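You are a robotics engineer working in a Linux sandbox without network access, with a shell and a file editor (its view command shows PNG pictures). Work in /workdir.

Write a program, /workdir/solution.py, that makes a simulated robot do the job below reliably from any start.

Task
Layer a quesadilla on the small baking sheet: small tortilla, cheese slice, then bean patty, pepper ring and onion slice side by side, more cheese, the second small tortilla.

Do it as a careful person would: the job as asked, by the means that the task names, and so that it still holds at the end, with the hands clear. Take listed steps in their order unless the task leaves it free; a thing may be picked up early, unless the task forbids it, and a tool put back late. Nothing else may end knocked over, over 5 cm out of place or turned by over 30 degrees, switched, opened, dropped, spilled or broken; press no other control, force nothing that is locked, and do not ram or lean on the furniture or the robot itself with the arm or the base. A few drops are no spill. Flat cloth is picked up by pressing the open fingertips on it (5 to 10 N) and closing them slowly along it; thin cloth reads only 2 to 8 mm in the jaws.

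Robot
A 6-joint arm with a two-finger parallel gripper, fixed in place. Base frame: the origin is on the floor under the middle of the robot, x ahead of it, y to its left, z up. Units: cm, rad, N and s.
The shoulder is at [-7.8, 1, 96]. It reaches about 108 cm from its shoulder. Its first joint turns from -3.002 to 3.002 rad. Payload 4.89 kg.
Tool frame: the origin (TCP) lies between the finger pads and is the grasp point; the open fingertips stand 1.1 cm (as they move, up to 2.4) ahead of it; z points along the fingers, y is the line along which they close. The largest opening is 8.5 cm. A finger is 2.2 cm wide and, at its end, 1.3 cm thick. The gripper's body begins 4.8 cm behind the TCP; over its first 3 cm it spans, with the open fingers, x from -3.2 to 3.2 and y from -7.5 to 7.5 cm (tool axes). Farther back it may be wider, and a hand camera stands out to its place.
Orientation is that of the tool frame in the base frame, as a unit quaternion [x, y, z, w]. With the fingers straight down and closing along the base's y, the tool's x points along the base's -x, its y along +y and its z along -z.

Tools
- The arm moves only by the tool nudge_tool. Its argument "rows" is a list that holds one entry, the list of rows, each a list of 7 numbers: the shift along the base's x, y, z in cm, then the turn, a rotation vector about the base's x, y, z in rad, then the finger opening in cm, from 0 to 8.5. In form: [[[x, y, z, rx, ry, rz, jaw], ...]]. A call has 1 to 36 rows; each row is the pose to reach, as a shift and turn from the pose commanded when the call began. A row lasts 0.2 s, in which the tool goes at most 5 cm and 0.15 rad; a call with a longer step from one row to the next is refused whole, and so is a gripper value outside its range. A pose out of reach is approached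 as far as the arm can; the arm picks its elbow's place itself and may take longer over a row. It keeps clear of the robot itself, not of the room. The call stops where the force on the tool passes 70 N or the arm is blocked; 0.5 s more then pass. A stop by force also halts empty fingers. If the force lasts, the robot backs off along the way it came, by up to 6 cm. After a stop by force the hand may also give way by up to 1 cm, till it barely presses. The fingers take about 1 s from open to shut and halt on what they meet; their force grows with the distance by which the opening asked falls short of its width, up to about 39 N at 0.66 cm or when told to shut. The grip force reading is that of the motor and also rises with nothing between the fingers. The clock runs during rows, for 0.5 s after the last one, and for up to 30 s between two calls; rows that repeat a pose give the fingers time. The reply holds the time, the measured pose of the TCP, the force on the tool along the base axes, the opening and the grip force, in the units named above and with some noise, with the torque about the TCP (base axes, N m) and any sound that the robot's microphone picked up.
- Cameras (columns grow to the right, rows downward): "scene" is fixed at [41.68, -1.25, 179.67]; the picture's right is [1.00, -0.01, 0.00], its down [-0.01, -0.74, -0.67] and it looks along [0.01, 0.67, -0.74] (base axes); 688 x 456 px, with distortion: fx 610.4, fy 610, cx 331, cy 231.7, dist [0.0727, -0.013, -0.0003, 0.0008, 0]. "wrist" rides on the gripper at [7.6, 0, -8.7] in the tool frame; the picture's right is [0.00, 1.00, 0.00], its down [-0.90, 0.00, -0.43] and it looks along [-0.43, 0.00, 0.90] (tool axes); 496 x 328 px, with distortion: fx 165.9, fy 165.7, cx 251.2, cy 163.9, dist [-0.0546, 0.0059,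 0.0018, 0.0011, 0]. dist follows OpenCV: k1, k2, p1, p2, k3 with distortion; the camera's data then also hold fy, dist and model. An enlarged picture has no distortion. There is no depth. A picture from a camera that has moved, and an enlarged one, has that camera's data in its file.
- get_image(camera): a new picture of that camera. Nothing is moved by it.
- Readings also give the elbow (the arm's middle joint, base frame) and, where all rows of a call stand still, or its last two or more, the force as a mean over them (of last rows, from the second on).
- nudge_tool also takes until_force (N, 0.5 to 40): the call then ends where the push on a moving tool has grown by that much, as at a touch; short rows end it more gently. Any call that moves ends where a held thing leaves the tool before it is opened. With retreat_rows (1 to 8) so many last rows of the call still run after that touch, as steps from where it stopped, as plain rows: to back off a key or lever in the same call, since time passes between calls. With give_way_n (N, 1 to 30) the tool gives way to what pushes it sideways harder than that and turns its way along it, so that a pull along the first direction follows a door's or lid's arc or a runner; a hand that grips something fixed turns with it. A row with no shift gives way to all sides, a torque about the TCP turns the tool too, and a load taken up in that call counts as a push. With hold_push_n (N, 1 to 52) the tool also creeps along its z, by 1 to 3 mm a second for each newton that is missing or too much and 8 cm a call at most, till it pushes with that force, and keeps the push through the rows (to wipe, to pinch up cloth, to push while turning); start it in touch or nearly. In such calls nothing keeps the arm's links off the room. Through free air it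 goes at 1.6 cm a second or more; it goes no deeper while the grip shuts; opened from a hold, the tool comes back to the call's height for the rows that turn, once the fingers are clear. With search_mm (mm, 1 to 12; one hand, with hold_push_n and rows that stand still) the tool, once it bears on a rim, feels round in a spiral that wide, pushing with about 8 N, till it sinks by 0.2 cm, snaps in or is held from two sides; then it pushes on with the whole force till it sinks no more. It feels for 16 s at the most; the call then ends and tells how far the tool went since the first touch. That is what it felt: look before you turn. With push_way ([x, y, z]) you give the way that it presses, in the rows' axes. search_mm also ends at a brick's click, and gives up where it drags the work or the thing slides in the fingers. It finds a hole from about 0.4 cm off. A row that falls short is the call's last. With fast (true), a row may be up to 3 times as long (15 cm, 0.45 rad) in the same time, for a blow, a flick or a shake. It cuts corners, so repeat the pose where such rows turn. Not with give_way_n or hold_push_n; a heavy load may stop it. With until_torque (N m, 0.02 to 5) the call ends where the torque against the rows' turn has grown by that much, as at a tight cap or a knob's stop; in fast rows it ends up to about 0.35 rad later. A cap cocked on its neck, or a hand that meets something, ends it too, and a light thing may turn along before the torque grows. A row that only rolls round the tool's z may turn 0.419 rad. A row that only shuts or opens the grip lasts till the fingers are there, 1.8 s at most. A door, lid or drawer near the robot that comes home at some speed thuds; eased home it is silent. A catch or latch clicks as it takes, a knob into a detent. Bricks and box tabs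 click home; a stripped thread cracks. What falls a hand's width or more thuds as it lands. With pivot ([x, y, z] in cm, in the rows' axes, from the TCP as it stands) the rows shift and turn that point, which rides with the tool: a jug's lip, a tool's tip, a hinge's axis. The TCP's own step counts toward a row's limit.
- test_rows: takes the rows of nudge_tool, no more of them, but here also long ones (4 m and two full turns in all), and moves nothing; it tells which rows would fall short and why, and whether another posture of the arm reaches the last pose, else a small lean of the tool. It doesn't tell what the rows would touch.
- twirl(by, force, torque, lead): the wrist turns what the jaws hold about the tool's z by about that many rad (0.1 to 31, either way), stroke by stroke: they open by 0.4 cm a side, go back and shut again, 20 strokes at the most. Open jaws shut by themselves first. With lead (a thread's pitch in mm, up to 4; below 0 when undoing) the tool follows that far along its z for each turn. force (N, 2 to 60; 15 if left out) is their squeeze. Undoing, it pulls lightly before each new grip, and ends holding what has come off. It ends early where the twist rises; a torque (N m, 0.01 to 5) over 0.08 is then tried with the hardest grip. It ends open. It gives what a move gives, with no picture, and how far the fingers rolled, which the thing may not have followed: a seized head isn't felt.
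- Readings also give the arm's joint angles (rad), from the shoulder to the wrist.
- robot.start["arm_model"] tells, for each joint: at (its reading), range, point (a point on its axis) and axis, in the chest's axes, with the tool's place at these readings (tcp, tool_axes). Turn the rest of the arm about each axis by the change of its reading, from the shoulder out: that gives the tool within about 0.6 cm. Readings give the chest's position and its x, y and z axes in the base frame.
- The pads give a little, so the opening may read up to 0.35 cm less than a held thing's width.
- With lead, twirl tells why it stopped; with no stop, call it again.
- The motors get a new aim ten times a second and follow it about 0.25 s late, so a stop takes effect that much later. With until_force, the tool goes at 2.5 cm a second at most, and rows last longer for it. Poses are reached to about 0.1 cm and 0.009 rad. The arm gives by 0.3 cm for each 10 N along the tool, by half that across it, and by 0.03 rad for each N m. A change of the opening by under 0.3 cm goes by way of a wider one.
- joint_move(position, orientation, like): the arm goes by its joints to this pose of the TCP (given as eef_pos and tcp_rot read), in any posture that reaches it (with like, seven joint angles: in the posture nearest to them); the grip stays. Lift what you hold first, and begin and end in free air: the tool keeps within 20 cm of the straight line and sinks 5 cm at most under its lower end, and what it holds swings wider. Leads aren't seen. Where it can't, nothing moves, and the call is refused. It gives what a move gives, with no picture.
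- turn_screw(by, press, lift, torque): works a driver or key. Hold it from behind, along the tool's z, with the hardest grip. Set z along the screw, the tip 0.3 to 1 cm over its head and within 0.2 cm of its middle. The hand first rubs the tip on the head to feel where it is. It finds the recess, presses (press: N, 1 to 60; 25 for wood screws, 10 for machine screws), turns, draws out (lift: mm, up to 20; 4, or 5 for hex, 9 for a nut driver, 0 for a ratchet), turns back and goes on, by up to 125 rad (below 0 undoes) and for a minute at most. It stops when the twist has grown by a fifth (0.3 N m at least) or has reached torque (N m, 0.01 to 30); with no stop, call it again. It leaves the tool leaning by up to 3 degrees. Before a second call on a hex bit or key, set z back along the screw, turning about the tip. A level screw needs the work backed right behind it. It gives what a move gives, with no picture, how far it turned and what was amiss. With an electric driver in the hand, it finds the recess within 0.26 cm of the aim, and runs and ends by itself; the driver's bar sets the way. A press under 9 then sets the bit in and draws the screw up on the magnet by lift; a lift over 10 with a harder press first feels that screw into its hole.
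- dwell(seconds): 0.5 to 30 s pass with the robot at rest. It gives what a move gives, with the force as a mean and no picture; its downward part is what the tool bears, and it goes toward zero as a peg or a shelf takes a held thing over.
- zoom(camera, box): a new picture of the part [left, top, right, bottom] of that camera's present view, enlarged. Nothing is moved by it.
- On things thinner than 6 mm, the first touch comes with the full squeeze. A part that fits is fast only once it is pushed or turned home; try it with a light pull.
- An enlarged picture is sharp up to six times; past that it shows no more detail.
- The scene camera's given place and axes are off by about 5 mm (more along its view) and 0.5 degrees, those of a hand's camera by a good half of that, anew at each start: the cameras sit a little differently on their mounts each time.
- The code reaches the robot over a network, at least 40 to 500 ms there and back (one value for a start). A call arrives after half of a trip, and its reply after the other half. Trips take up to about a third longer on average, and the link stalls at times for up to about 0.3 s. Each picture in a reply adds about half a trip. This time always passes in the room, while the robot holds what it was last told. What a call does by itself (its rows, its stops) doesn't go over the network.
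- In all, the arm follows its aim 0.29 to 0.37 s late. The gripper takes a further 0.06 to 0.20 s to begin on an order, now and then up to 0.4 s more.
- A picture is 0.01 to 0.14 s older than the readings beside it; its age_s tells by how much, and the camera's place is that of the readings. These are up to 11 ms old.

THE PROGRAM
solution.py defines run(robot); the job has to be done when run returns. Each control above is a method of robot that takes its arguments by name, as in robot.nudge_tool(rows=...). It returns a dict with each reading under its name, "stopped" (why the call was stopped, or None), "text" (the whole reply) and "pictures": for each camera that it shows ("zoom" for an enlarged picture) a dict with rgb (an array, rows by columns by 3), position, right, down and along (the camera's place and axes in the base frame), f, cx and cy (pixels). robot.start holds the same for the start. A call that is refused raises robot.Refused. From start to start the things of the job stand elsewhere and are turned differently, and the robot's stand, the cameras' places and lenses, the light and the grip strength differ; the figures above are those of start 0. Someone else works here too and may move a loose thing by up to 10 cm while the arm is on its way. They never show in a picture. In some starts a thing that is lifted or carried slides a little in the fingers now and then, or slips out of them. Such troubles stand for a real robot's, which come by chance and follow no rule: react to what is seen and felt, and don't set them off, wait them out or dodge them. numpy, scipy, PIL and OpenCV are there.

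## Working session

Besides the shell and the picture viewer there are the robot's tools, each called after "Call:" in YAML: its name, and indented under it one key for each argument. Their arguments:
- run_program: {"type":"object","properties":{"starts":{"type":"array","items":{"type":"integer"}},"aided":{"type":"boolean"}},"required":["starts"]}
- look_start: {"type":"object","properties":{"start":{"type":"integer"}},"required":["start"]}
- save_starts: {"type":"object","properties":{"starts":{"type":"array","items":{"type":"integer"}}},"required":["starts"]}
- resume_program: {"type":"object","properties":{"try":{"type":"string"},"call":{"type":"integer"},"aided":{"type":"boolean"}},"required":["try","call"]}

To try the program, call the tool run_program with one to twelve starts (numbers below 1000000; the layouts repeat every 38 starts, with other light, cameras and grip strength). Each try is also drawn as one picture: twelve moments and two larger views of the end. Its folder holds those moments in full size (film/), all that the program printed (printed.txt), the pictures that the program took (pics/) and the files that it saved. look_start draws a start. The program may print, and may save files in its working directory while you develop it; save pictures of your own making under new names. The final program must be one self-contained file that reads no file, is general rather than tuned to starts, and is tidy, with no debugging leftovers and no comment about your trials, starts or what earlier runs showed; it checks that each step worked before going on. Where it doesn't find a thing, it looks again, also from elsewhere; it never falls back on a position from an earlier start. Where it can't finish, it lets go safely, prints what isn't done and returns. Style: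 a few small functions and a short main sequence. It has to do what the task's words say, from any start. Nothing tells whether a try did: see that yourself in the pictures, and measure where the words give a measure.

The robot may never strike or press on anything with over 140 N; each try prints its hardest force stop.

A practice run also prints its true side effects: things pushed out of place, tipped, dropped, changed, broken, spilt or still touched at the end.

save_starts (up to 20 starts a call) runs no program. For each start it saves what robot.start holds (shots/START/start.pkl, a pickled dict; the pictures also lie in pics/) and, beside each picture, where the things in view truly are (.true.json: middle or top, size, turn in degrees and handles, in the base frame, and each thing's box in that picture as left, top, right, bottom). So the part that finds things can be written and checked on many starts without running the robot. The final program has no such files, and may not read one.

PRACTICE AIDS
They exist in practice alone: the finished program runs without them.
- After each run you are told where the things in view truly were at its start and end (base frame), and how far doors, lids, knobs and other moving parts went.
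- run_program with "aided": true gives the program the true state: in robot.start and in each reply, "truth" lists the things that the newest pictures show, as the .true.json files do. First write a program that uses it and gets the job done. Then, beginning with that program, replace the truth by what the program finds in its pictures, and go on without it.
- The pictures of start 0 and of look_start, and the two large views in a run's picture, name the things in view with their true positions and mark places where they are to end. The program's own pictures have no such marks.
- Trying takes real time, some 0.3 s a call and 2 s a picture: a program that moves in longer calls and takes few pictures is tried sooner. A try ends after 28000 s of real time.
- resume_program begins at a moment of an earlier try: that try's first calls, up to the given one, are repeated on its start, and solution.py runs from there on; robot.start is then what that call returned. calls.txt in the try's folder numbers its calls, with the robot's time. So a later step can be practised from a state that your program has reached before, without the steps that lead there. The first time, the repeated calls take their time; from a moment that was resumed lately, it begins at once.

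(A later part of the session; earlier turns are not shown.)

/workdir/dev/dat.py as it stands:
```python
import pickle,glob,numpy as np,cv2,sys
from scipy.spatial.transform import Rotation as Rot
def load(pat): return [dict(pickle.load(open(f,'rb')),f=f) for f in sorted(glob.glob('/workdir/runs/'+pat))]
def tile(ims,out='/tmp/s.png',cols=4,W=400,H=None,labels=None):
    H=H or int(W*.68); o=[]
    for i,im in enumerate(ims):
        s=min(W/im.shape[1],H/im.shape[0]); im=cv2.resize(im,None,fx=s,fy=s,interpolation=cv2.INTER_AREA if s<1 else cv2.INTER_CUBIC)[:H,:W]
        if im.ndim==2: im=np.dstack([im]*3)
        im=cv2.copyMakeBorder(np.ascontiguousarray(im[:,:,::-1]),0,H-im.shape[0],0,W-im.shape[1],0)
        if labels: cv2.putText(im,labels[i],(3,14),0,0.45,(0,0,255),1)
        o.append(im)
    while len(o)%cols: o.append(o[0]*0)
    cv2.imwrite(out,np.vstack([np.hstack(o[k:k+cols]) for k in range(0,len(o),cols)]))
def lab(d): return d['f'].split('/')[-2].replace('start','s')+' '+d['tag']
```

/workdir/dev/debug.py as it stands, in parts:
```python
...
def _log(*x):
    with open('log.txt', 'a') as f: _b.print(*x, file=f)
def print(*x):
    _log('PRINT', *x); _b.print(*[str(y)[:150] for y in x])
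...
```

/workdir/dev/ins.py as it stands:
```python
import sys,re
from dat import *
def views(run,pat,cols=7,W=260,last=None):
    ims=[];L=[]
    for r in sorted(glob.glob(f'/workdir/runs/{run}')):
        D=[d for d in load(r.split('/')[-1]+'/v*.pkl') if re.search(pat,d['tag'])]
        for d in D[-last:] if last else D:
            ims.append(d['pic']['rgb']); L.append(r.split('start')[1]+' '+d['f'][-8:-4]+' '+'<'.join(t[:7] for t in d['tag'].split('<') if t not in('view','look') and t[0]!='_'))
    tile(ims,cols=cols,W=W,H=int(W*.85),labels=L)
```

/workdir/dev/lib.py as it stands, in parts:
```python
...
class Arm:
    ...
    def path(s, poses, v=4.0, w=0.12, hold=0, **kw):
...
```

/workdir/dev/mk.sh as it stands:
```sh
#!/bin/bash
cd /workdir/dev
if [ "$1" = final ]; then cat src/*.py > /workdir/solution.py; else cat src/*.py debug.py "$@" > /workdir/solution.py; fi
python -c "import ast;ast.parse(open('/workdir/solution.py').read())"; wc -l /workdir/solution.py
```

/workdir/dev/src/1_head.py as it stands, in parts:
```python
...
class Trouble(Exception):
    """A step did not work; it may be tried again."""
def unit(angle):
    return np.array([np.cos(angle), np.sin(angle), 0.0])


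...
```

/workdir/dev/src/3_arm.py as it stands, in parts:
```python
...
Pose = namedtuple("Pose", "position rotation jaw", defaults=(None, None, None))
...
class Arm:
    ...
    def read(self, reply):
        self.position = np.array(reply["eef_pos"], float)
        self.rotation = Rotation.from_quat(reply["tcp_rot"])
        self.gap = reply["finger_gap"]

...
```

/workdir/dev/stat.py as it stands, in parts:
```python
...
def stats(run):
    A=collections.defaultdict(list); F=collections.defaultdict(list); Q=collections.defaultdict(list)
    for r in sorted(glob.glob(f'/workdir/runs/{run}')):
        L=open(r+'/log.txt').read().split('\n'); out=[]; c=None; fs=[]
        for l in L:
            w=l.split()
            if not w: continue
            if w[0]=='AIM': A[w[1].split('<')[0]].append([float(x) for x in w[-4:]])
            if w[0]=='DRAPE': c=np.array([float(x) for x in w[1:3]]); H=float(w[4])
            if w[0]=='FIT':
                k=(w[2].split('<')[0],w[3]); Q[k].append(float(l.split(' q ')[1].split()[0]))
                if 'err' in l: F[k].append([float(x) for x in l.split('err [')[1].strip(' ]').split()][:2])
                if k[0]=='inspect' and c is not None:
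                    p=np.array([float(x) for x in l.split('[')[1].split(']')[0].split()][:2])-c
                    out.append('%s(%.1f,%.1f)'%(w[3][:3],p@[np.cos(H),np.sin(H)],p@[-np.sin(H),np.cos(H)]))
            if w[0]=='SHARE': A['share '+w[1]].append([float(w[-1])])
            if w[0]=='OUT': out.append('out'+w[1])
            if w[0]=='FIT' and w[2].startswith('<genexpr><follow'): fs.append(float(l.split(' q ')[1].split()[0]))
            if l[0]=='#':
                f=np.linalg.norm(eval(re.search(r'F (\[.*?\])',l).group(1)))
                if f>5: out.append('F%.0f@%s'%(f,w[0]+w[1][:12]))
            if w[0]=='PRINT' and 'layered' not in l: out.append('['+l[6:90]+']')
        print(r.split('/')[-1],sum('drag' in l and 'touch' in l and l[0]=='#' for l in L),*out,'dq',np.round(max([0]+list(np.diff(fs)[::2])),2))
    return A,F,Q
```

```bash
cd /workdir/dev; sed -i "s/if w\[0\]=='FIT' and w\[2\].startswith('<genexpr><follow')/if w[0]=='FIT' and 'follow_sh' in w[2]/" stat.py; python - <<'E'
exec(open('stat.py').read())
A,F,Q=stats('029*')
for k in Q: print(k,len(Q[k]),np.round(np.percentile(Q[k],[0,10,50,100]),2))
for k in A:
    if k.startswith('share'): print(k,np.round(sorted(np.ravel(A[k])),2))
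import sys; sys.path.insert(0,'.')
exec(open('ins.py').read())
views('029*','inspect',14,135)
E
grep -h "follow_sh" ../runs/029_start47/log.txt | head -4
```

```text
029_start47 1 out0.83 tor(-0.6,-0.5) che(0.1,0.1) pat(2.4,3.2) pep(2.6,-2.9) oni(-2.7,0.2) che(0.1,-0.1) out-0.01 tor(-0.1,-0.1) dq 0
029_start50 1 out0.7 tor(-0.2,0.5) che(0.2,-0.0) pat(2.5,2.9) pep(2.4,-2.9) oni(-2.8,-0.1) che(0.2,-0.2) out-0.19 tor(-0.2,0.2) dq 0
029_start54 1 out0.76 tor(-0.3,0.7) che(0.2,-0.4) pat(2.4,2.4) pep(2.4,-3.4) oni(-2.8,-0.5) che(0.1,0.1) out0.02 tor(0.0,0.2) dq 0
029_start55 1 out0.77 tor(-0.5,-0.2) che(0.1,-0.1) pat(2.6,2.7) pep(2.4,-3.1) oni(-3.0,-0.3) che(0.1,-0.1) out0.0 tor(-0.2,0.1) dq 0
029_start60 1 out0.73 tor(-0.3,-0.1) che(0.2,0.0) pat(2.3,2.6) pep(2.5,-3.1) oni(-3.0,-0.2) che(0.3,0.1) out0.08 tor(-0.1,-0.1) dq 0
029_start61 1 out0.93 tor(-0.1,0.3) che(0.1,-0.1) pat(2.5,3.1) pep(2.5,-3.0) oni(-3.0,-0.4) che(0.0,0.0) out0.03 tor(-0.1,0.1) dq 0
029_start62 1 out0.93 tor(-0.1,-0.1) che(0.2,-0.0) pat(2.5,3.0) pep(2.4,-2.9) oni(-2.8,-0.0) che(0.1,-0.1) out0.01 tor(-0.2,0.2) dq 0
029_start63 1 out0.74 tor(-0.2,0.0) che(0.1,0.1) pat(2.5,3.1) pep(2.4,-2.6) oni(-2.9,0.1) che(-0.1,-0.1) out-0.0 tor(0.1,0.1) dq 0
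029_start64 1 out1.05 tor(-0.4,-0.6) che(-0.1,0.1) pat(2.2,3.2) pep(2.3,-3.0) oni(-3.1,0.1) che(0.1,-0.1) out0.07 tor(0.1,0.1) dq 0
029_start65 1 out0.94 tor(-0.5,-0.9) che(0.1,-0.3) pat(2.6,2.9) pep(2.3,-3.2) oni(-3.2,-0.2) che(0.0,-0.2) out0.05 tor(-0.2,0.5) dq 0
029_start66 1 out0.94 tor(-0.3,-0.4) che(-0.1,-0.1) pat(2.3,2.9) pep(2.4,-3.1) oni(-3.3,-0.1) che(0.1,-0.1) out-0.02 tor(-0.0,0.2) dq 0
029_start67 1 out0.92 tor(-1.2,-0.7) che(0.1,-0.3) pat(2.4,2.8) pep(2.4,-3.2) oni(-3.0,-0.1) che(-0.1,-0.3) out0.09 tor(0.2,0.6) dq 0
('overview', 'sheet') 12 [0.55 0.57 0.61 0.72]
('find', 'sheet') 24 [0.53 0.69 0.76 0.85]
('overview', 'cheese') 12 [0.7  0.78 0.9  0.93]
('find', 'cheese') 48 [0.58 0.64 0.85 0.94]
('calibrate', 'cheese') 12 [0.75 0.83 0.86 0.93]
('overview', 'tortilla') 12 [0.31 0.39 0.48 0.62]
('find', 'tortilla') 37 [0.4  0.55 0.69 0.8 ]
('', 'sheet') 168 [0.22 0.38 0.47 0.7 ]
('inspect', 'tortilla') 24 [0.54 0.59 0.67 0.8 ]
('inspect', 'cheese') 24 [0.6  0.73 0.82 0.92]
('overview', 'patty') 12 [0.39 0.45 0.7  0.74]
('find', 'patty') 12 [0.79 0.8  0.85 0.87]
('free_yaw', 'pepper') 24 [0.1  0.1  0.17 0.64]
('free_yaw', 'onion') 24 [0.44 0.7  0.84 0.92]
('grip_topping', 'patty') 12 [0.7  0.74 0.77 0.8 ]
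('inspect', 'patty') 12 [0.76 0.76 0.8  0.83]
('overview', 'pepper') 13 [0.2  0.29 0.64 0.89]
('find', 'pepper') 18 [0.1  0.1  0.87 0.92]
('free_yaw', 'patty') 24 [0.1  0.13 0.24 0.29]
('grip_topping', 'pepper') 12 [0.66 0.78 0.81 0.85]
('inspect', 'pepper') 12 [0.84 0.87 0.9  0.93]
('overview', 'onion') 12 [0.1  0.1  0.64 0.83]
('find', 'onion') 24 [0.1  0.1  0.78 0.92]
('grip_topping', 'onion') 12 [0.34 0.48 0.66 0.88]
('inspect', 'onion') 12 [0.55 0.91 0.94 0.97]
share bottom_tortilla [0.   0.   0.   0.   0.   0.   0.   0.   0.   0.   0.01 0.01]
share cheese [1. 1. 1. 1. 1. 1. 1. 1. 1. 1. 1. 1. 1. 1. 1. 1. 1. 1. 1. 1. 1. 1. 1. 1.]
share top_tortilla [0. 0. 0. 0. 0. 0. 0. 0. 0. 0. 0. 0.]
  FIT v14 <genexpr><follow_sheet<lay<bottom_ sheet [41.32 51.6  93.  ] 44 q 0.29 
  FIT v14 <genexpr><follow_sheet<lay<bottom_ sheet [41.32 51.6  93.  ] 44 q 0.29 
  FIT v17 <genexpr><follow_sheet<lay<cheese< sheet [41.32 51.1  93.  ] 40 q 0.22 
  FIT v17 <genexpr><follow_sheet<lay<cheese< sheet [41.32 51.1  93.  ] 40 q 0.22 
```

View /tmp/s.png

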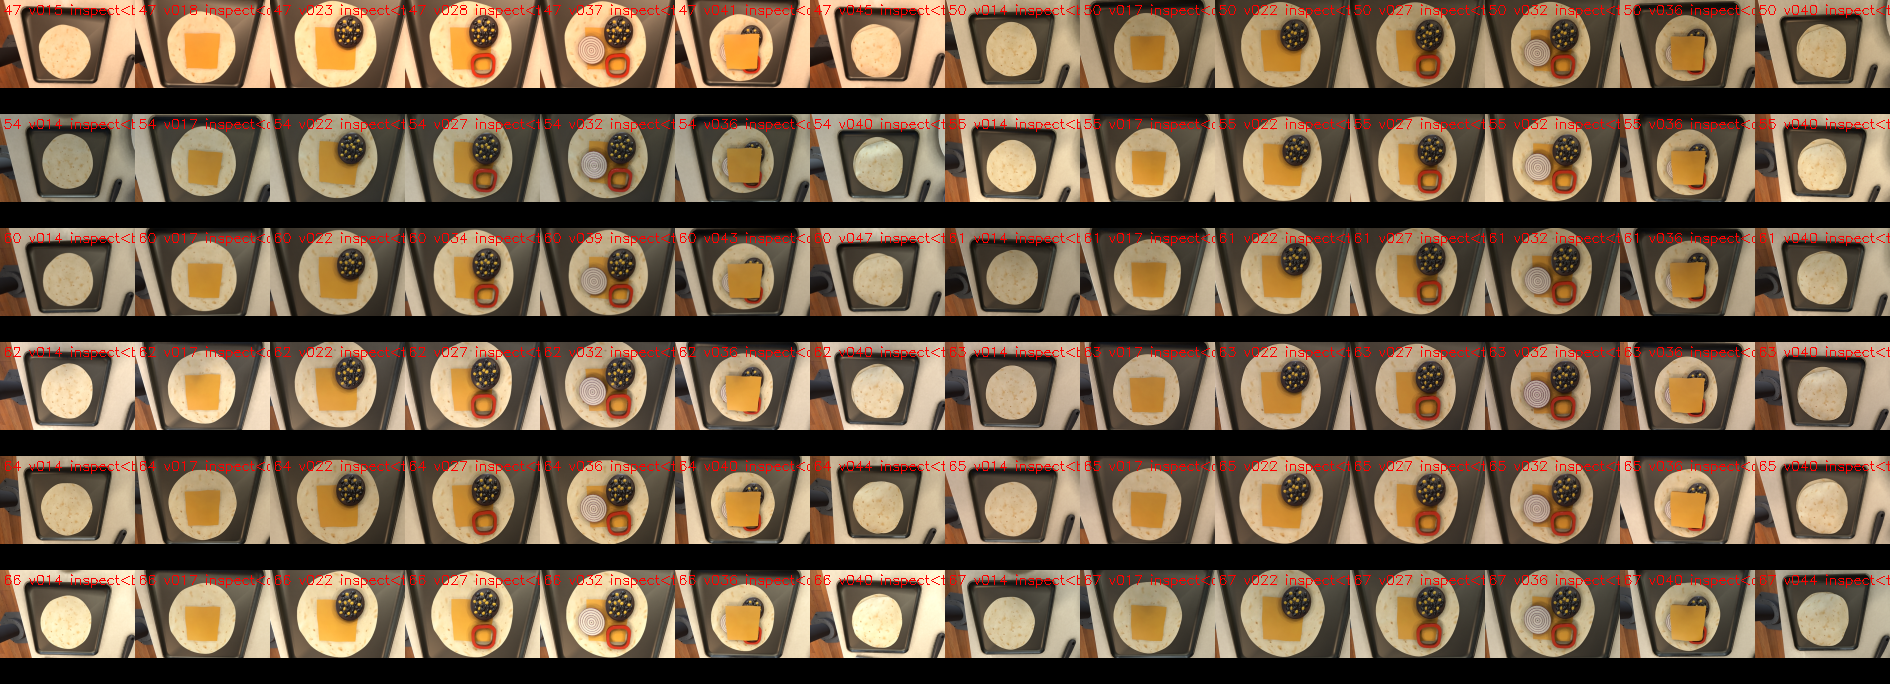

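View /workdir/runs/029_start67/film.png

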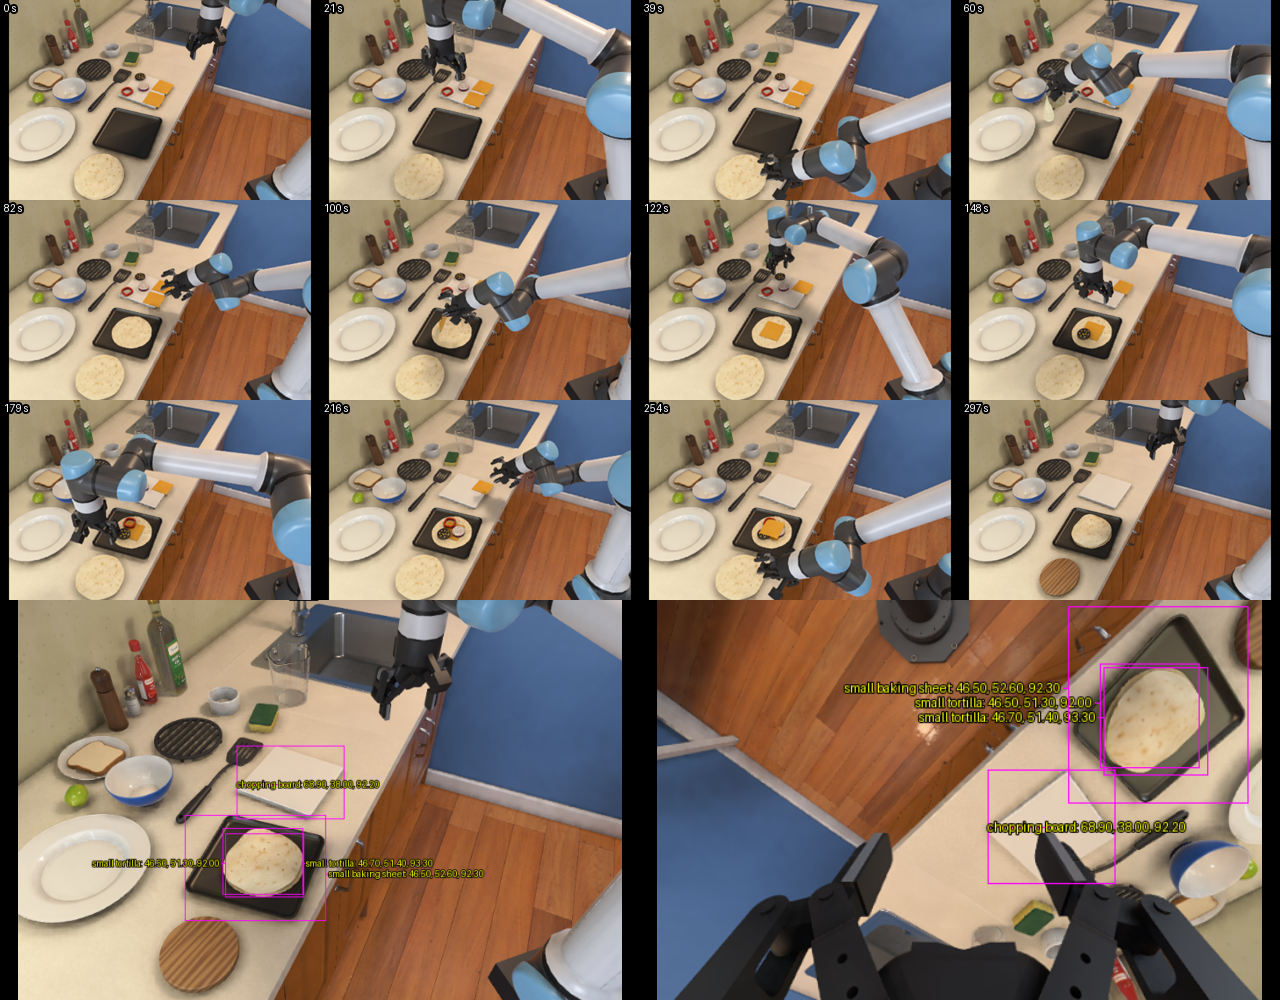

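```bash
cd /workdir; grep -v AIM runs/029_start60/log.txt | sed -n '/topping/,$p' | cut -c1-150 | sed -n '18,75p'
```

```text
#84 hover<look<inspect<topping<_run_co t 172.9 [50.07, 56.82, 106.69] F [-0.4, -0.4, -0.3] gap 8.35 0.1  
  FIT v22 inspect<topping<_run_code<_run_mod patty [46.37 63.65 93.5 ] 0 q 0.83 
  FIT v23 overview<guesses<find<topping<_run pepper [70.73 52.13 93.8 ] 18 q 0.23 
#87 hover<look<find<topping<_run_code< t 176.9 [49.54, 60.61, 109.04] F [-1.4, -0.2, 0.7] gap 8.35 0.0  
  FIT v24 find<topping<_run_code<_run_module pepper [53.85 51.69 93.8 ] 42 q 0.1 
#90 hover<look<find<topping<_run_code< t 180.4 [30.93, 75.82, 109.24] F [-0.6, -0.2, -0.3] gap 8.35 0.1  
  FIT v25 find<topping<_run_code<_run_module pepper [36.11 67.26 93.8 ] 42 q 0.1 
#93 hover<look<find<topping<_run_code< t 185.3 [68.77, 32.57, 108.78] F [-0.2, -0.4, 0.2] gap 8.35 0.0  
  FIT v26 find<topping<_run_code<_run_module pepper [73.98 23.88 93.8 ] 42 q 0.1 
#96 hover<look<find<topping<_run_code< t 188.9 [49.75, 56.94, 108.98] F [0.8, -0.4, 0.0] gap 8.35 0.1  
  FIT v27 find<topping<_run_code<_run_module pepper [53.98 47.76 93.8 ] 42 q 0.1 
#98 guesses<find<topping<_run_code<_ru t 192.4 [31.37, 35.64, 124.46] F [-0.6, -0.8, -0.5] gap 8.35 0.0  
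  FIT v28 overview<guesses<find<topping<_run pepper [70.73 52.26 93.8 ] 18 q 0.2 
#101 hover<look<find<topping<_run_code< t 197.4 [54.12, 42.95, 108.92] F [0.0, 0.5, -0.1] gap 8.35 0.0  
  FIT v29 find<topping<_run_code<_run_module pepper [57.48 33.04 93.8 ] 42 q 0.1 
#104 hover<look<find<topping<_run_code< t 200.2 [63.94, 52.32, 109.41] F [0.7, 0.3, -0.2] gap 8.35 0.2  
  FIT v30 find<topping<_run_code<_run_module pepper [70.55 52.52 93.8 ] 6 q 0.75 
#108 hover<look<find<topping<_run_code< t 203.2 [73.15, 48.33, 109.11] F [-0.5, 0.4, 0.0] gap 8.35 0.1  
  FIT v31 find<topping<_run_code<_run_module pepper [70.68 52.64 93.8 ] 12 q 0.87 
  FIT v31 free_yaw<topping<_run_code<_run_mo patty [80.68 55.39 93.8 ] 0 q 0.28 
  FIT v31 free_yaw<topping<_run_code<_run_mo onion [69.43 44.27 93.8 ] 0 q 0.81 
#111 grip_topping<topping<_run_code<_ru t 207.8 [70.7, 52.75, 98.5] F [0.5, 0.0, -0.4] gap 7.23 0.0  
#112 touch_down<grip_topping<topping<_r t 213.2 [70.66, 52.64, 94.46] F [0.2, 0.5, 1.4] gap 7.23 0.5 stopped in row 23: the force on the tool changed 
#113 grip_topping<topping<_run_code<_ru t 214.6 [70.61, 52.67, 95.09] F [0.1, 0.1, -0.3] gap 7.23 0.2  
  FIT v32 grip_topping<topping<_run_code<_ru pepper [70.43 52.52 94.11] 6 q 0.85 
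#115 grip_topping<topping<_run_code<_ru t 217.0 [70.59, 52.69, 95.12] F [0.5, -0.4, 1.2] gap 5.33 31.4  
#116 topping<_run_code<_run_module_as_m t 218.7 [70.63, 52.59, 98.51] F [1.1, 0.1, -0.9] gap 5.33 31.6  
#117 topping<_run_code<_run_module_as_m t 221.5 [50.39, 59.62, 98.81] F [-0.3, -0.4, -0.6] gap 5.33 31.8  
  FIT v33 <genexpr><follow_sheet<topping<_ru sheet [46.61 60.38 93.  ] 44 q 0.54 
  FIT v33 <genexpr><follow_sheet<topping<_ru sheet [46.61 60.38 93.  ] 44 q 0.54 
#119 topping<_run_code<_run_module_as_m t 226.0 [50.54, 59.72, 95.22] F [0.0, 0.3, -0.9] gap 5.33 31.2  
#120 topping<_run_code<_run_module_as_m t 227.4 [50.53, 59.72, 95.21] F [-0.8, -0.1, 0.2] gap 5.89 0.0  
#121 topping<_run_code<_run_module_as_m t 229.3 [50.22, 59.88, 100.08] F [1.1, 0.7, 0.1] gap 5.95 0.0  
#123 hover<look<inspect<topping<_run_co t 231.0 [50.09, 56.89, 106.57] F [-0.4, 0.1, 0.2] gap 8.53 0.0  
  FIT v34 inspect<topping<_run_code<_run_mod pepper [50.49 59.65 93.5 ] 42 q 0.87 
  FIT v35 overview<guesses<find<topping<_run onion [69.36 44.13 94.1 ] 0 q 0.78 
#126 hover<look<find<topping<_run_code< t 234.7 [72.54, 40.67, 109.36] F [-0.5, -1.5, 0.4] gap 8.53 0.1  
  FIT v36 find<topping<_run_code<_run_module onion [69.48 44.26 94.1 ] 0 q 0.86 
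  FIT v36 free_yaw<topping<_run_code<_run_mo patty [80.61 54.63 94.1 ] 0 q 0.28 
  FIT v36 free_yaw<topping<_run_code<_run_mo pepper [76.73 31.38 94.1 ] 42 q 0.1 
#129 grip_topping<topping<_run_code<_ru t 239.2 [69.39, 44.41, 98.58] F [0.6, 0.1, 0.5] gap 7.27 0.1  
#130 touch_down<grip_topping<topping<_r t 244.8 [69.57, 44.35, 94.46] F [0.1, -0.4, 0.3] gap 7.27 0.1 stopped in row 24: the force on the tool changed
#131 grip_topping<topping<_run_code<_ru t 246.2 [69.58, 44.16, 95.09] F [-0.4, 0.1, -0.4] gap 7.27 0.0  
  FIT v37 grip_topping<topping<_run_code<_ru onion [69.36 44.13 94.1 ] 0 q 0.47 
#133 grip_topping<topping<_run_code<_ru t 249.2 [69.58, 44.2, 95.17] F [-0.5, -0.7, 0.5] gap 4.95 10.5  
#134 topping<_run_code<_run_module_as_m t 250.9 [69.57, 44.28, 98.68] F [1.3, 0.4, -0.9] gap 4.95 10.8  
#135 topping<_run_code<_run_module_as_m t 253.9 [44.36, 58.06, 98.53] F [-0.5, 0.6, 0.0] gap 4.95 10.5  
  FIT v38 <genexpr><follow_sheet<topping<_ru sheet [46.73 60.26 93.  ] 44 q 0.58 
  FIT v38 <genexpr><follow_sheet<topping<_ru sheet [46.73 60.26 93.  ] 44 q 0.58 
#137 topping<_run_code<_run_module_as_m t 258.9 [44.55, 58.03, 95.18] F [0.1, 0.5, -1.5] gap 4.95 10.3  
#138 topping<_run_code<_run_module_as_m t 260.5 [44.55, 58.03, 95.18] F [-0.4, 0.1, 0.1] gap 6.09 0.0  
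#139 topping<_run_code<_run_module_as_m t 262.5 [44.45, 58.11, 100.09] F [0.3, -0.8, 1.1] gap 6.09 0.1  
#141 hover<look<inspect<topping<_run_co t 266.7 [49.99, 56.7, 106.67] F [-0.1, -0.3, 0.7] gap 8.4 0.0  
  FIT v39 inspect<topping<_run_code<_run_mod onion [44.49 57.9  93.5 ] 0 q 0.97 
#144 hover<look<find<spare<cheese<_run_ t 270.1 [68.41, 32.05, 107.89] F [0.0, 0.5, -0.2] gap 8.4 0.0  
  FIT v40 find<spare<cheese<_run_code<_run_m cheese [60.23 43.51 93.  ] 36 q 0.69 
#147 hover<look<find<spare<cheese<_run_ t 272.8 [63.6, 40.04, 108.16] F [0.0, 0.6, -1.0] gap 8.4 0.1  
  FIT v41 find<spare<cheese<_run_code<_run_m cheese [60.11 43.51 93.  ] 36 q 0.91 
```

Call:
run_program:
  starts: [104729,230561,377777,481516,512345,600013,734211,808080,912673,999331,31337,77001]

```text
start 104729: the program ran to its end; ended at 331 s after 166 calls; force stops 0; side effects: none; picture: runs/030_start104729/film.png
truly, at the start (base frame, cm): small tortilla middle [28.7, 74.8, 93.3]; small tortilla middle [29.2, 75.2, 93.5]; cheese slice middle [53.6, 33.8, 93.0]; cheese slice middle [61.2, 27.9, 93.0]; red pepper ring middle [60.8, 45.6, 93.5], turned -18.0 degrees; onion slice middle [62.4, 37.3, 93.5], turned -38.0 degrees; black bean patty middle [70.8, 37.9, 93.5], turned -38.0 degrees; small baking sheet middle [38.2, 55.4, 92.3], turned -45.0 degrees; chopping board middle [61.6, 36.4, 92.2], turned -38.0 degrees
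truly, at the end (base frame, cm): small tortilla middle [38.5, 55.7, 93.3]; small tortilla middle [37.8, 55.5, 92.0]; small baking sheet middle [38.2, 55.4, 92.3], turned -45.0 degrees; round board middle [28.9, 75.0, 92.4], turned -55.0 degrees; chopping board middle [61.7, 36.5, 92.2], turned -38.0 degrees
The quesadilla is layered.

start 230561: the program ran to its end; ended at 336 s after 169 calls; force stops 0; side effects: none; picture: runs/030_start230561/film.png
truly, at the start (base frame, cm): small tortilla middle [36.0, 79.2, 93.3]; small tortilla middle [36.6, 79.3, 93.5]; cheese slice middle [60.8, 40.9, 93.0]; cheese slice middle [63.7, 31.7, 93.0]; red pepper ring middle [73.4, 46.5, 93.5], turned -52.0 degrees; onion slice middle [70.0, 38.8, 93.5], turned -72.0 degrees; black bean patty middle [77.3, 34.5, 93.5], turned -72.0 degrees; small baking sheet middle [50.6, 58.0, 92.3], turned -40.0 degrees; chopping board middle [68.9, 38.4, 92.2], turned -72.0 degrees
truly, at the end (base frame, cm): small tortilla middle [50.7, 57.7, 93.2]; small tortilla middle [50.4, 57.2, 92.0]; small baking sheet middle [50.6, 58.0, 92.3], turned -40.0 degrees; chopping board middle [69.1, 38.5, 92.2], turned -72.0 degrees
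The quesadilla is layered.

start 377777: the program ran to its end; ended at 291 s after 169 calls; force stops 0; side effects: none; picture: runs/030_start377777/film.png
truly, at the start (base frame, cm): small tortilla middle [32.2, 77.7, 93.3]; small tortilla middle [32.7, 78.1, 93.5]; cheese slice middle [59.1, 42.3, 93.0]; cheese slice middle [65.6, 35.3, 93.0]; red pepper ring middle [68.2, 52.8, 93.5], turned -27.0 degrees; onion slice middle [68.4, 44.4, 93.5], turned -47.0 degrees; black bean patty middle [76.8, 43.6, 93.5], turned -47.0 degrees; small baking sheet middle [46.5, 60.9, 92.3], turned -32.0 degrees
truly, at the end (base frame, cm): small tortilla middle [45.0, 61.6, 93.3]; small tortilla middle [45.5, 61.1, 92.0]; small baking sheet middle [46.5, 60.9, 92.3], turned -32.0 degrees
The quesadilla is layered.

start 481516: the program ran to its end; ended at 297 s after 175 calls; force stops 0; side effects: none; picture: runs/030_start481516/film.png
truly, at the start (base frame, cm): small tortilla middle [34.5, 81.4, 93.3]; small tortilla middle [34.8, 81.8, 93.5]; cheese slice middle [60.4, 48.3, 93.0]; cheese slice middle [65.2, 40.0, 93.0]; red pepper ring middle [71.6, 56.5, 93.5], turned -40.0 degrees; onion slice middle [69.9, 48.2, 93.5], turned -60.0 degrees; black bean patty middle [77.9, 45.5, 93.5], turned -60.0 degrees; small baking sheet middle [48.2, 63.1, 92.3], turned -42.0 degrees
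truly, at the end (base frame, cm): small tortilla middle [48.6, 62.5, 93.3]; small tortilla middle [48.0, 63.0, 92.0]; small baking sheet middle [48.2, 63.1, 92.3], turned -42.0 degrees
The quesadilla is layered.

start 512345: the program ran to its end; ended at 296 s after 167 calls; force stops 0; side effects: none; picture: runs/030_start512345/film.png
truly, at the start (base frame, cm): small tortilla middle [30.8, 67.1, 93.3]; small tortilla middle [31.3, 67.4, 93.5]; cheese slice middle [60.5, 36.6, 93.0]; cheese slice middle [67.1, 29.6, 93.0]; red pepper ring middle [69.5, 47.2, 93.5], turned -27.0 degrees; onion slice middle [69.7, 38.7, 93.5], turned -47.0 degrees; black bean patty middle [78.1, 38.0, 93.5], turned -47.0 degrees; small baking sheet middle [46.5, 52.6, 92.3], turned -37.0 degrees; chopping board middle [68.9, 37.9, 92.2], turned -47.0 degrees
truly, at the end (base frame, cm): small tortilla middle [46.6, 52.1, 93.3]; small tortilla middle [46.4, 51.9, 92.0]; small baking sheet middle [46.5, 52.6, 92.3], turned -37.0 degrees; chopping board middle [68.9, 37.9, 92.2], turned -47.0 degrees
The quesadilla is layered.

start 600013: the program ran to its end; ended at 319 s after 178 calls; force stops 0; side effects: none; picture: runs/030_start600013/film.png
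truly, at the start (base frame, cm): small tortilla middle [27.9, 65.6, 93.3]; small tortilla middle [28.4, 65.9, 93.5]; cheese slice middle [57.0, 36.6, 93.0]; cheese slice middle [61.8, 28.3, 93.0]; red pepper ring middle [68.2, 44.8, 93.5], turned -40.0 degrees; onion slice middle [66.5, 36.5, 93.5], turned -60.0 degrees; black bean patty middle [74.5, 33.9, 93.5], turned -60.0 degrees; small baking sheet middle [45.7, 54.5, 92.3], turned -50.0 degrees; chopping board middle [65.5, 35.9, 92.2], turned -60.0 degrees
truly, at the end (base frame, cm): small tortilla middle [45.9, 54.9, 93.3]; small tortilla middle [45.5, 54.7, 92.0]; small baking sheet middle [45.7, 54.5, 92.3], turned -50.0 degrees; chopping board middle [65.5, 36.0, 92.2], turned -60.0 degrees; round board middle [28.1, 65.7, 92.4], turned -51.0 degrees
truly, parts that move: right wide cupboard door turns from 0 (shut) to 108 (open) degrees: 0 at the start, 0 to 0 on the way, 0 at the end
The quesadilla is layered.

start 734211: the program ran to its end; ended at 328 s after 166 calls; force stops 0; side effects: none; picture: runs/030_start734211/film.png
truly, at the start (base frame, cm): small tortilla middle [24.0, 69.6, 93.3]; small tortilla middle [24.5, 69.8, 93.5]; cheese slice middle [53.1, 41.6, 93.0]; cheese slice middle [58.5, 33.7, 93.0]; red pepper ring middle [63.7, 50.6, 93.5], turned -36.0 degrees; onion slice middle [62.6, 42.2, 93.5], turned -56.0 degrees; black bean patty middle [70.8, 40.2, 93.5], turned -56.0 degrees; small baking sheet middle [42.7, 56.3, 92.3], turned -47.0 degrees; chopping board middle [61.6, 41.6, 92.2], turned -56.0 degrees
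truly, at the end (base frame, cm): small tortilla middle [42.9, 56.0, 93.3]; small tortilla middle [42.4, 55.9, 92.0]; small baking sheet middle [42.7, 56.3, 92.3], turned -47.0 degrees; chopping board middle [61.6, 41.6, 92.2], turned -56.0 degrees
The quesadilla is layered.

start 808080: the program ran to its end; ended at 337 s after 166 calls; force stops 0; side effects: none; picture: runs/030_start808080/film.png
truly, at the start (base frame, cm): small tortilla middle [35.1, 69.3, 93.3]; small tortilla middle [35.4, 69.9, 93.5]; cheese slice middle [62.1, 29.9, 93.0]; cheese slice middle [68.2, 22.4, 93.0]; red pepper ring middle [71.9, 39.8, 93.5], turned -31.0 degrees; onion slice middle [71.5, 31.3, 93.5], turned -51.0 degrees; black bean patty middle [79.8, 30.0, 93.5], turned -51.0 degrees; small baking sheet middle [52.6, 50.4, 92.3], turned -43.0 degrees
truly, at the end (base frame, cm): small tortilla middle [53.7, 50.4, 93.2]; small tortilla middle [53.1, 50.2, 92.0]; small baking sheet middle [52.6, 50.4, 92.3], turned -43.0 degrees
The quesadilla is layered.

start 912673: the program ran to its end; ended at 302 s after 186 calls; force stops 0; side effects: none; picture: runs/030_start912673/film.png
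truly, at the start (base frame, cm): small tortilla middle [37.5, 85.4, 93.3]; small tortilla middle [38.0, 85.8, 93.5]; cheese slice middle [59.6, 45.4, 93.0]; cheese slice middle [67.5, 39.9, 93.0]; red pepper ring middle [66.2, 57.6, 93.5], turned -15.0 degrees; onion slice middle [68.2, 49.4, 93.5], turned -35.0 degrees; black bean patty middle [76.5, 50.4, 93.5], turned -35.0 degrees; small baking sheet middle [49.7, 67.8, 92.3], turned -46.0 degrees; chopping board middle [67.5, 48.4, 92.2], turned -35.0 degrees
truly, at the end (base frame, cm): small tortilla middle [49.7, 67.8, 93.3]; small tortilla middle [49.1, 67.7, 92.0]; small baking sheet middle [49.7, 67.8, 92.3], turned -46.0 degrees; chopping board middle [67.6, 48.5, 92.2], turned -35.0 degrees
The quesadilla is layered.

start 999331: the program ran to its end; ended at 305 s after 166 calls; force stops 0; side effects: none; picture: runs/030_start999331/film.png
truly, at the start (base frame, cm): small tortilla middle [23.3, 76.1, 93.3]; small tortilla middle [23.8, 76.4, 93.5]; cheese slice middle [48.2, 40.8, 93.0]; cheese slice middle [54.2, 33.3, 93.0]; red pepper ring middle [58.0, 50.6, 93.5], turned -31.0 degrees; onion slice middle [57.6, 42.2, 93.5], turned -51.0 degrees; black bean patty middle [65.9, 40.8, 93.5], turned -51.0 degrees; small baking sheet middle [37.4, 59.7, 92.3], turned -42.0 degrees; chopping board middle [56.6, 41.4, 92.2], turned -51.0 degrees; turner middle [65.2, 58.1, 92.5], turned -45.0 degrees
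truly, at the end (base frame, cm): small tortilla middle [38.1, 59.0, 93.3]; small tortilla middle [37.3, 58.9, 92.0]; small baking sheet middle [37.4, 59.7, 92.3], turned -42.0 degrees; chopping board middle [56.7, 41.5, 92.2], turned -51.0 degrees; turner middle [65.2, 58.1, 92.5], turned -45.0 degrees
The quesadilla is layered.

start 31337: the program ran to its end; ended at 295 s after 167 calls; force stops 0; side effects: none; picture: runs/030_start31337/film.png
truly, at the start (base frame, cm): small tortilla middle [30.9, 77.5, 93.3]; small tortilla middle [31.1, 78.0, 93.5]; cheese slice middle [57.4, 39.5, 93.0]; cheese slice middle [64.7, 33.2, 93.0]; red pepper ring middle [65.4, 50.9, 93.5], turned -21.0 degrees; onion slice middle [66.4, 42.5, 93.5], turned -41.0 degrees; black bean patty middle [74.9, 42.6, 93.5], turned -41.0 degrees; small baking sheet middle [43.3, 54.7, 92.3], turned -40.0 degrees; chopping board middle [65.7, 41.6, 92.2], turned -41.0 degrees
truly, at the end (base frame, cm): small tortilla middle [43.3, 54.8, 93.3]; small tortilla middle [43.1, 54.5, 92.0]; small baking sheet middle [43.3, 54.7, 92.3], turned -40.0 degrees; chopping board middle [65.7, 41.7, 92.2], turned -41.0 degrees
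The quesadilla is layered.

start 77001: the program ran to its end; ended at 309 s after 181 calls; force stops 0; side effects: none; picture: runs/030_start77001/film.png
truly, at the start (base frame, cm): small tortilla middle [24.0, 69.6, 93.3]; small tortilla middle [24.5, 69.8, 93.5]; cheese slice middle [53.1, 41.6, 93.0]; cheese slice middle [58.5, 33.6, 93.0]; red pepper ring middle [63.7, 50.6, 93.5], turned -36.0 degrees; onion slice middle [62.6, 42.2, 93.5], turned -56.0 degrees; black bean patty middle [70.8, 40.1, 93.5], turned -56.0 degrees; small baking sheet middle [42.7, 56.3, 92.3], turned -47.0 degrees; chopping board middle [61.6, 41.5, 92.2], turned -56.0 degrees
truly, at the end (base frame, cm): small tortilla middle [43.7, 55.2, 93.3]; small tortilla middle [42.9, 55.5, 92.0]; small baking sheet middle [42.7, 56.3, 92.3], turned -47.0 degrees; chopping board middle [61.7, 41.6, 92.2], turned -56.0 degrees
truly, parts that move: left wide cupboard door turns from 0 (shut) to 108 (open) degrees: 0 at the start, 0 to 0 on the way, 0 at the end
The quesadilla is layered.
```

```bash
cd /workdir/dev; python - <<'E'
s=open('stat.py').read().replace("if w[0]=='FIT' and 'follow_sh' in w[2]","if w[0]=='FIT' and 'follow_sh' in l")
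open('stat.py','w').write(s)
exec(s)
A,F,Q=stats('030*')
for k in Q: print(k,len(Q[k]),np.round(np.percentile(Q[k],[0,10,50,100]),2))
import sys; sys.path.insert(0,'.')
exec(open('ins.py').read())
views('030*','inspect',14,135)
E
grep -h "follow_sh" ../runs/0{29,30}*/log.txt | awk '{print $NF}' | paste - - | awk '{d=$2-$1; if(d>0.001) print d, $1}' | sort -n | tail; grep -l -i "thud\|left the\|slid" ../runs/0{29,30}*/log.txt
```

```text
030_start104729 1 out0.94 tor(0.0,0.0) che(0.1,-0.1) pat(2.4,2.9) pep(2.5,-3.1) oni(-3.2,-0.2) che(-0.0,-0.2) out0.02 tor(-0.2,0.5) dq 0.01
030_start230561 1 out0.95 tor(-0.7,-0.1) che(0.2,-0.0) pat(2.5,3.0) pep(2.5,-3.1) oni(-2.8,-0.1) che(0.1,-0.3) out0.03 tor(0.0,0.4) dq 0
030_start31337 1 out0.66 tor(-0.3,0.1) che(0.0,0.0) pat(2.4,2.8) pep(2.3,-2.8) oni(-2.9,0.1) che(0.1,-0.1) out-0.22 tor(0.2,-0.0) dq 0
030_start377777 1 out1.03 tor(-0.5,0.9) che(-0.1,-0.1) pat(2.4,3.0) pep(2.1,-2.9) oni(-3.1,0.1) che(0.1,-0.1) out0.0 tor(0.1,0.5) dq 0
030_start481516 1 out0.83 tor(-0.3,0.1) che(-0.1,-0.1) pat(2.3,2.7) pep(2.3,-3.1) oni(-3.2,-0.2) che(-0.1,-0.1) out-0.01 tor(0.2,-0.0) dq 0
030_start512345 1 out1.04 tor(-0.6,-0.9) che(-0.0,-0.2) pat(2.2,2.7) pep(2.2,-2.9) oni(-2.9,-0.1) che(0.1,-0.1) out0.03 tor(0.1,0.4) dq 0
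030_start600013 1 out0.86 tor(-0.1,0.4) che(-0.1,-0.1) pat(2.3,3.1) pep(2.2,-3.2) oni(-2.9,0.0) che(0.3,-0.1) out0.02 tor(-0.0,0.2) dq 0
030_start734211 1 out0.89 tor(-0.4,-0.2) che(-0.1,-0.1) pat(2.2,2.8) pep(2.2,-3.1) oni(-3.0,-0.0) che(0.3,-0.1) out0.01 tor(-0.1,0.1) dq 0
030_start77001 1 out0.94 tor(-0.4,-0.8) che(-0.0,-0.2) pat(2.3,2.8) pep(2.3,-3.1) oni(-3.3,-0.1) che(0.2,0.0) out0.01 tor(-0.1,0.1) dq 0
030_start808080 1 out0.79 tor(-0.1,-0.4) che(0.0,0.0) pat(2.2,3.0) pep(2.4,-2.9) oni(-3.1,0.1) che(-0.0,-0.2) out0.04 tor(0.2,0.3) dq 0.05
030_start912673 1 out0.87 tor(-0.4,0.3) che(0.0,-0.2) pat(2.5,2.6) pep(2.4,-3.3) oni(-3.1,-0.1) che(0.2,0.0) out-0.06 tor(-0.1,0.1) dq 0
030_start999331 1 out0.89 tor(-0.4,-0.3) che(0.0,0.0) pat(2.3,2.9) pep(2.3,-3.0) oni(-2.9,-0.1) che(0.2,-0.0) out0.02 tor(-0.1,-0.1) dq 0
('overview', 'sheet') 12 [0.52 0.53 0.61 0.79]
('find', 'sheet') 24 [0.69 0.71 0.8  0.87]
('overview', 'cheese') 12 [0.67 0.84 0.9  0.92]
('find', 'cheese') 48 [0.58 0.66 0.86 0.94]
('calibrate', 'cheese') 12 [0.76 0.8  0.88 0.94]
('overview', 'tortilla') 12 [0.29 0.4  0.5  0.59]
('find', 'tortilla') 36 [0.57 0.59 0.68 0.79]
('', 'sheet') 168 [0.35 0.4  0.48 0.72]
('inspect', 'tortilla') 24 [0.54 0.63 0.7  0.8 ]
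('inspect', 'cheese') 24 [0.69 0.75 0.84 0.93]
('overview', 'patty') 12 [0.36 0.45 0.66 0.74]
('find', 'patty') 13 [0.76 0.82 0.84 0.86]
('free_yaw', 'pepper') 24 [0.1  0.1  0.23 0.52]
('free_yaw', 'onion') 24 [0.62 0.77 0.85 0.94]
('grip_topping', 'patty') 12 [0.74 0.75 0.78 0.83]
('inspect', 'patty') 12 [0.73 0.75 0.8  0.83]
('overview', 'pepper') 12 [0.42 0.59 0.7  0.88]
('find', 'pepper') 12 [0.86 0.86 0.9  0.92]
('free_yaw', 'patty') 24 [0.16 0.19 0.24 0.29]
('grip_topping', 'pepper') 12 [0.69 0.76 0.82 0.86]
('inspect', 'pepper') 12 [0.84 0.86 0.9  0.93]
('overview', 'onion') 12 [0.1  0.13 0.68 0.82]
('find', 'onion') 20 [0.1  0.1  0.83 0.92]
('grip_topping', 'onion') 12 [0.41 0.42 0.76 0.88]
('inspect', 'onion') 12 [0.9  0.93 0.96 0.96]
0.01 0.35
0.05 0.47
```

View /tmp/s.png

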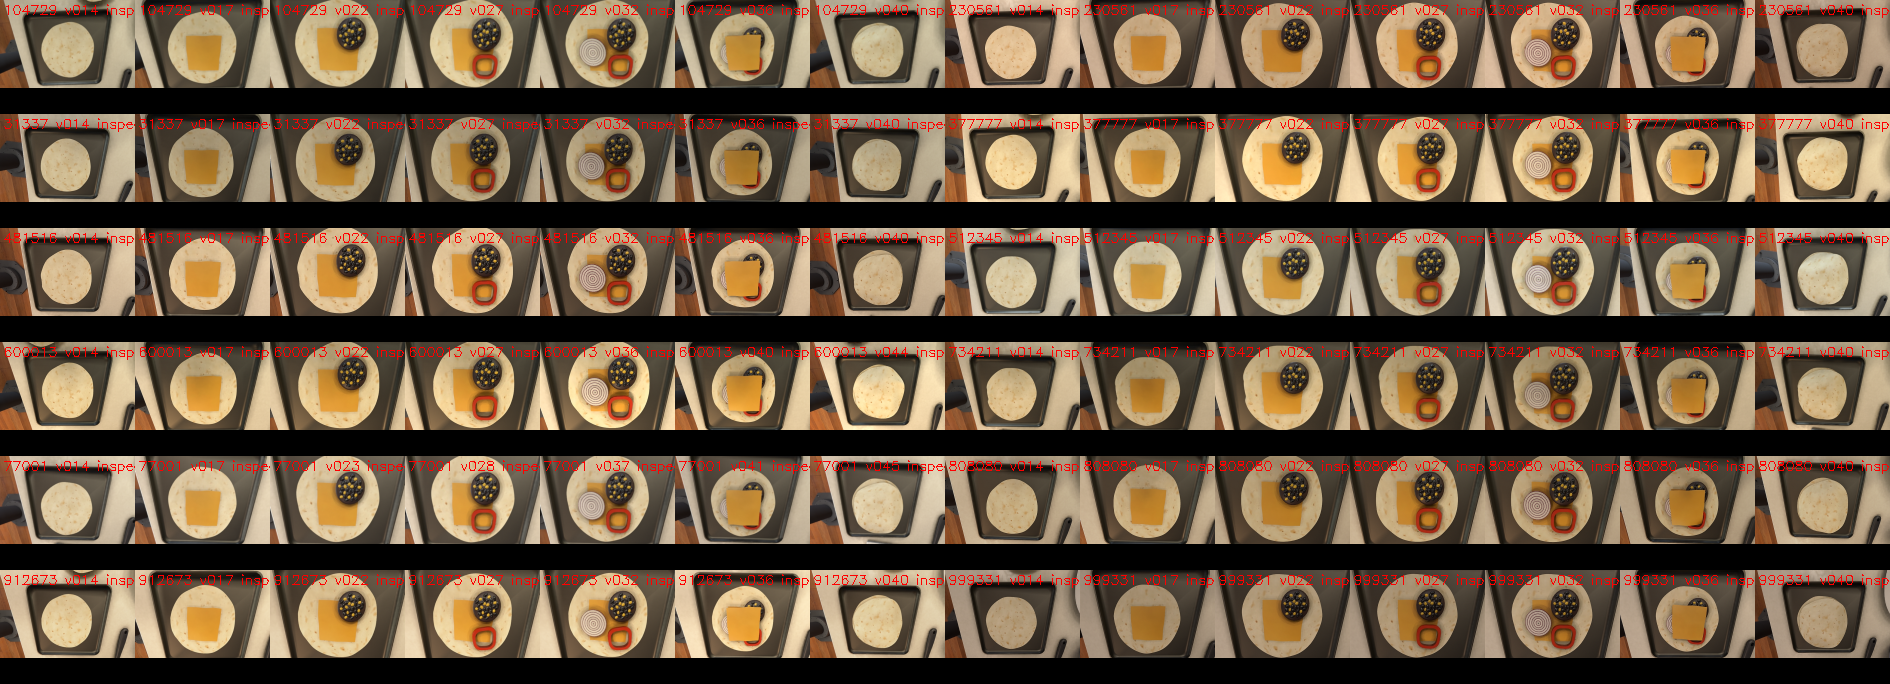

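```bash
cd /workdir/dev; cat > f1.py <<'E'

# ---- fault injection: wrong aims and dropped toppings
_done = set()
_rng = None
def _once(k):
    if k in _done: return False
    _done.add(k); return True
_grip = grip_topping
def grip_topping(arm, eyes, name, place, yaw):
    global _rng
    _rng = _rng or np.random.default_rng(int(abs(place[0]) * 1000))
    if name == 'patty' and _once('aim'):
        d = _rng.uniform(1.0, 4) * unit(_rng.uniform(0, 6.3)); _log('  FAULT aim', d); _b.print('FAULT aim', np.round(d, 1))
        place = place + d
    foot = _grip(arm, eyes, name, place, yaw)
    if name != 'patty' and _once(name): arm.drop = _rng.uniform(0.25, 1.0)
    return foot
_mv = Arm.move
def move(s, *p, **k):
    if getattr(s, 'drop', None) and k.get('step') == 3:
        f, s.drop = s.drop, None
        turn = (p[0].rotation * s.aim.rotation.inv()).as_rotvec()
        _mv(s, Pose(s.aim.position + f * (p[0].position - s.aim.position), Rotation.from_rotvec(f * turn) * s.aim.rotation), **k)
        jaw = s.aim.jaw; _mv(s, Pose(jaw=7)); s.robot.dwell(seconds=0.5); _mv(s, Pose(jaw=jaw))
        _b.print('FAULT drop', round(f, 2), np.round(s.position, 1))
        raise Trouble('dropped')
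    return _mv(s, *p, **k)
Arm.move = move
E
./mk.sh f1.py
```

```text
744 /workdir/solution.py
```

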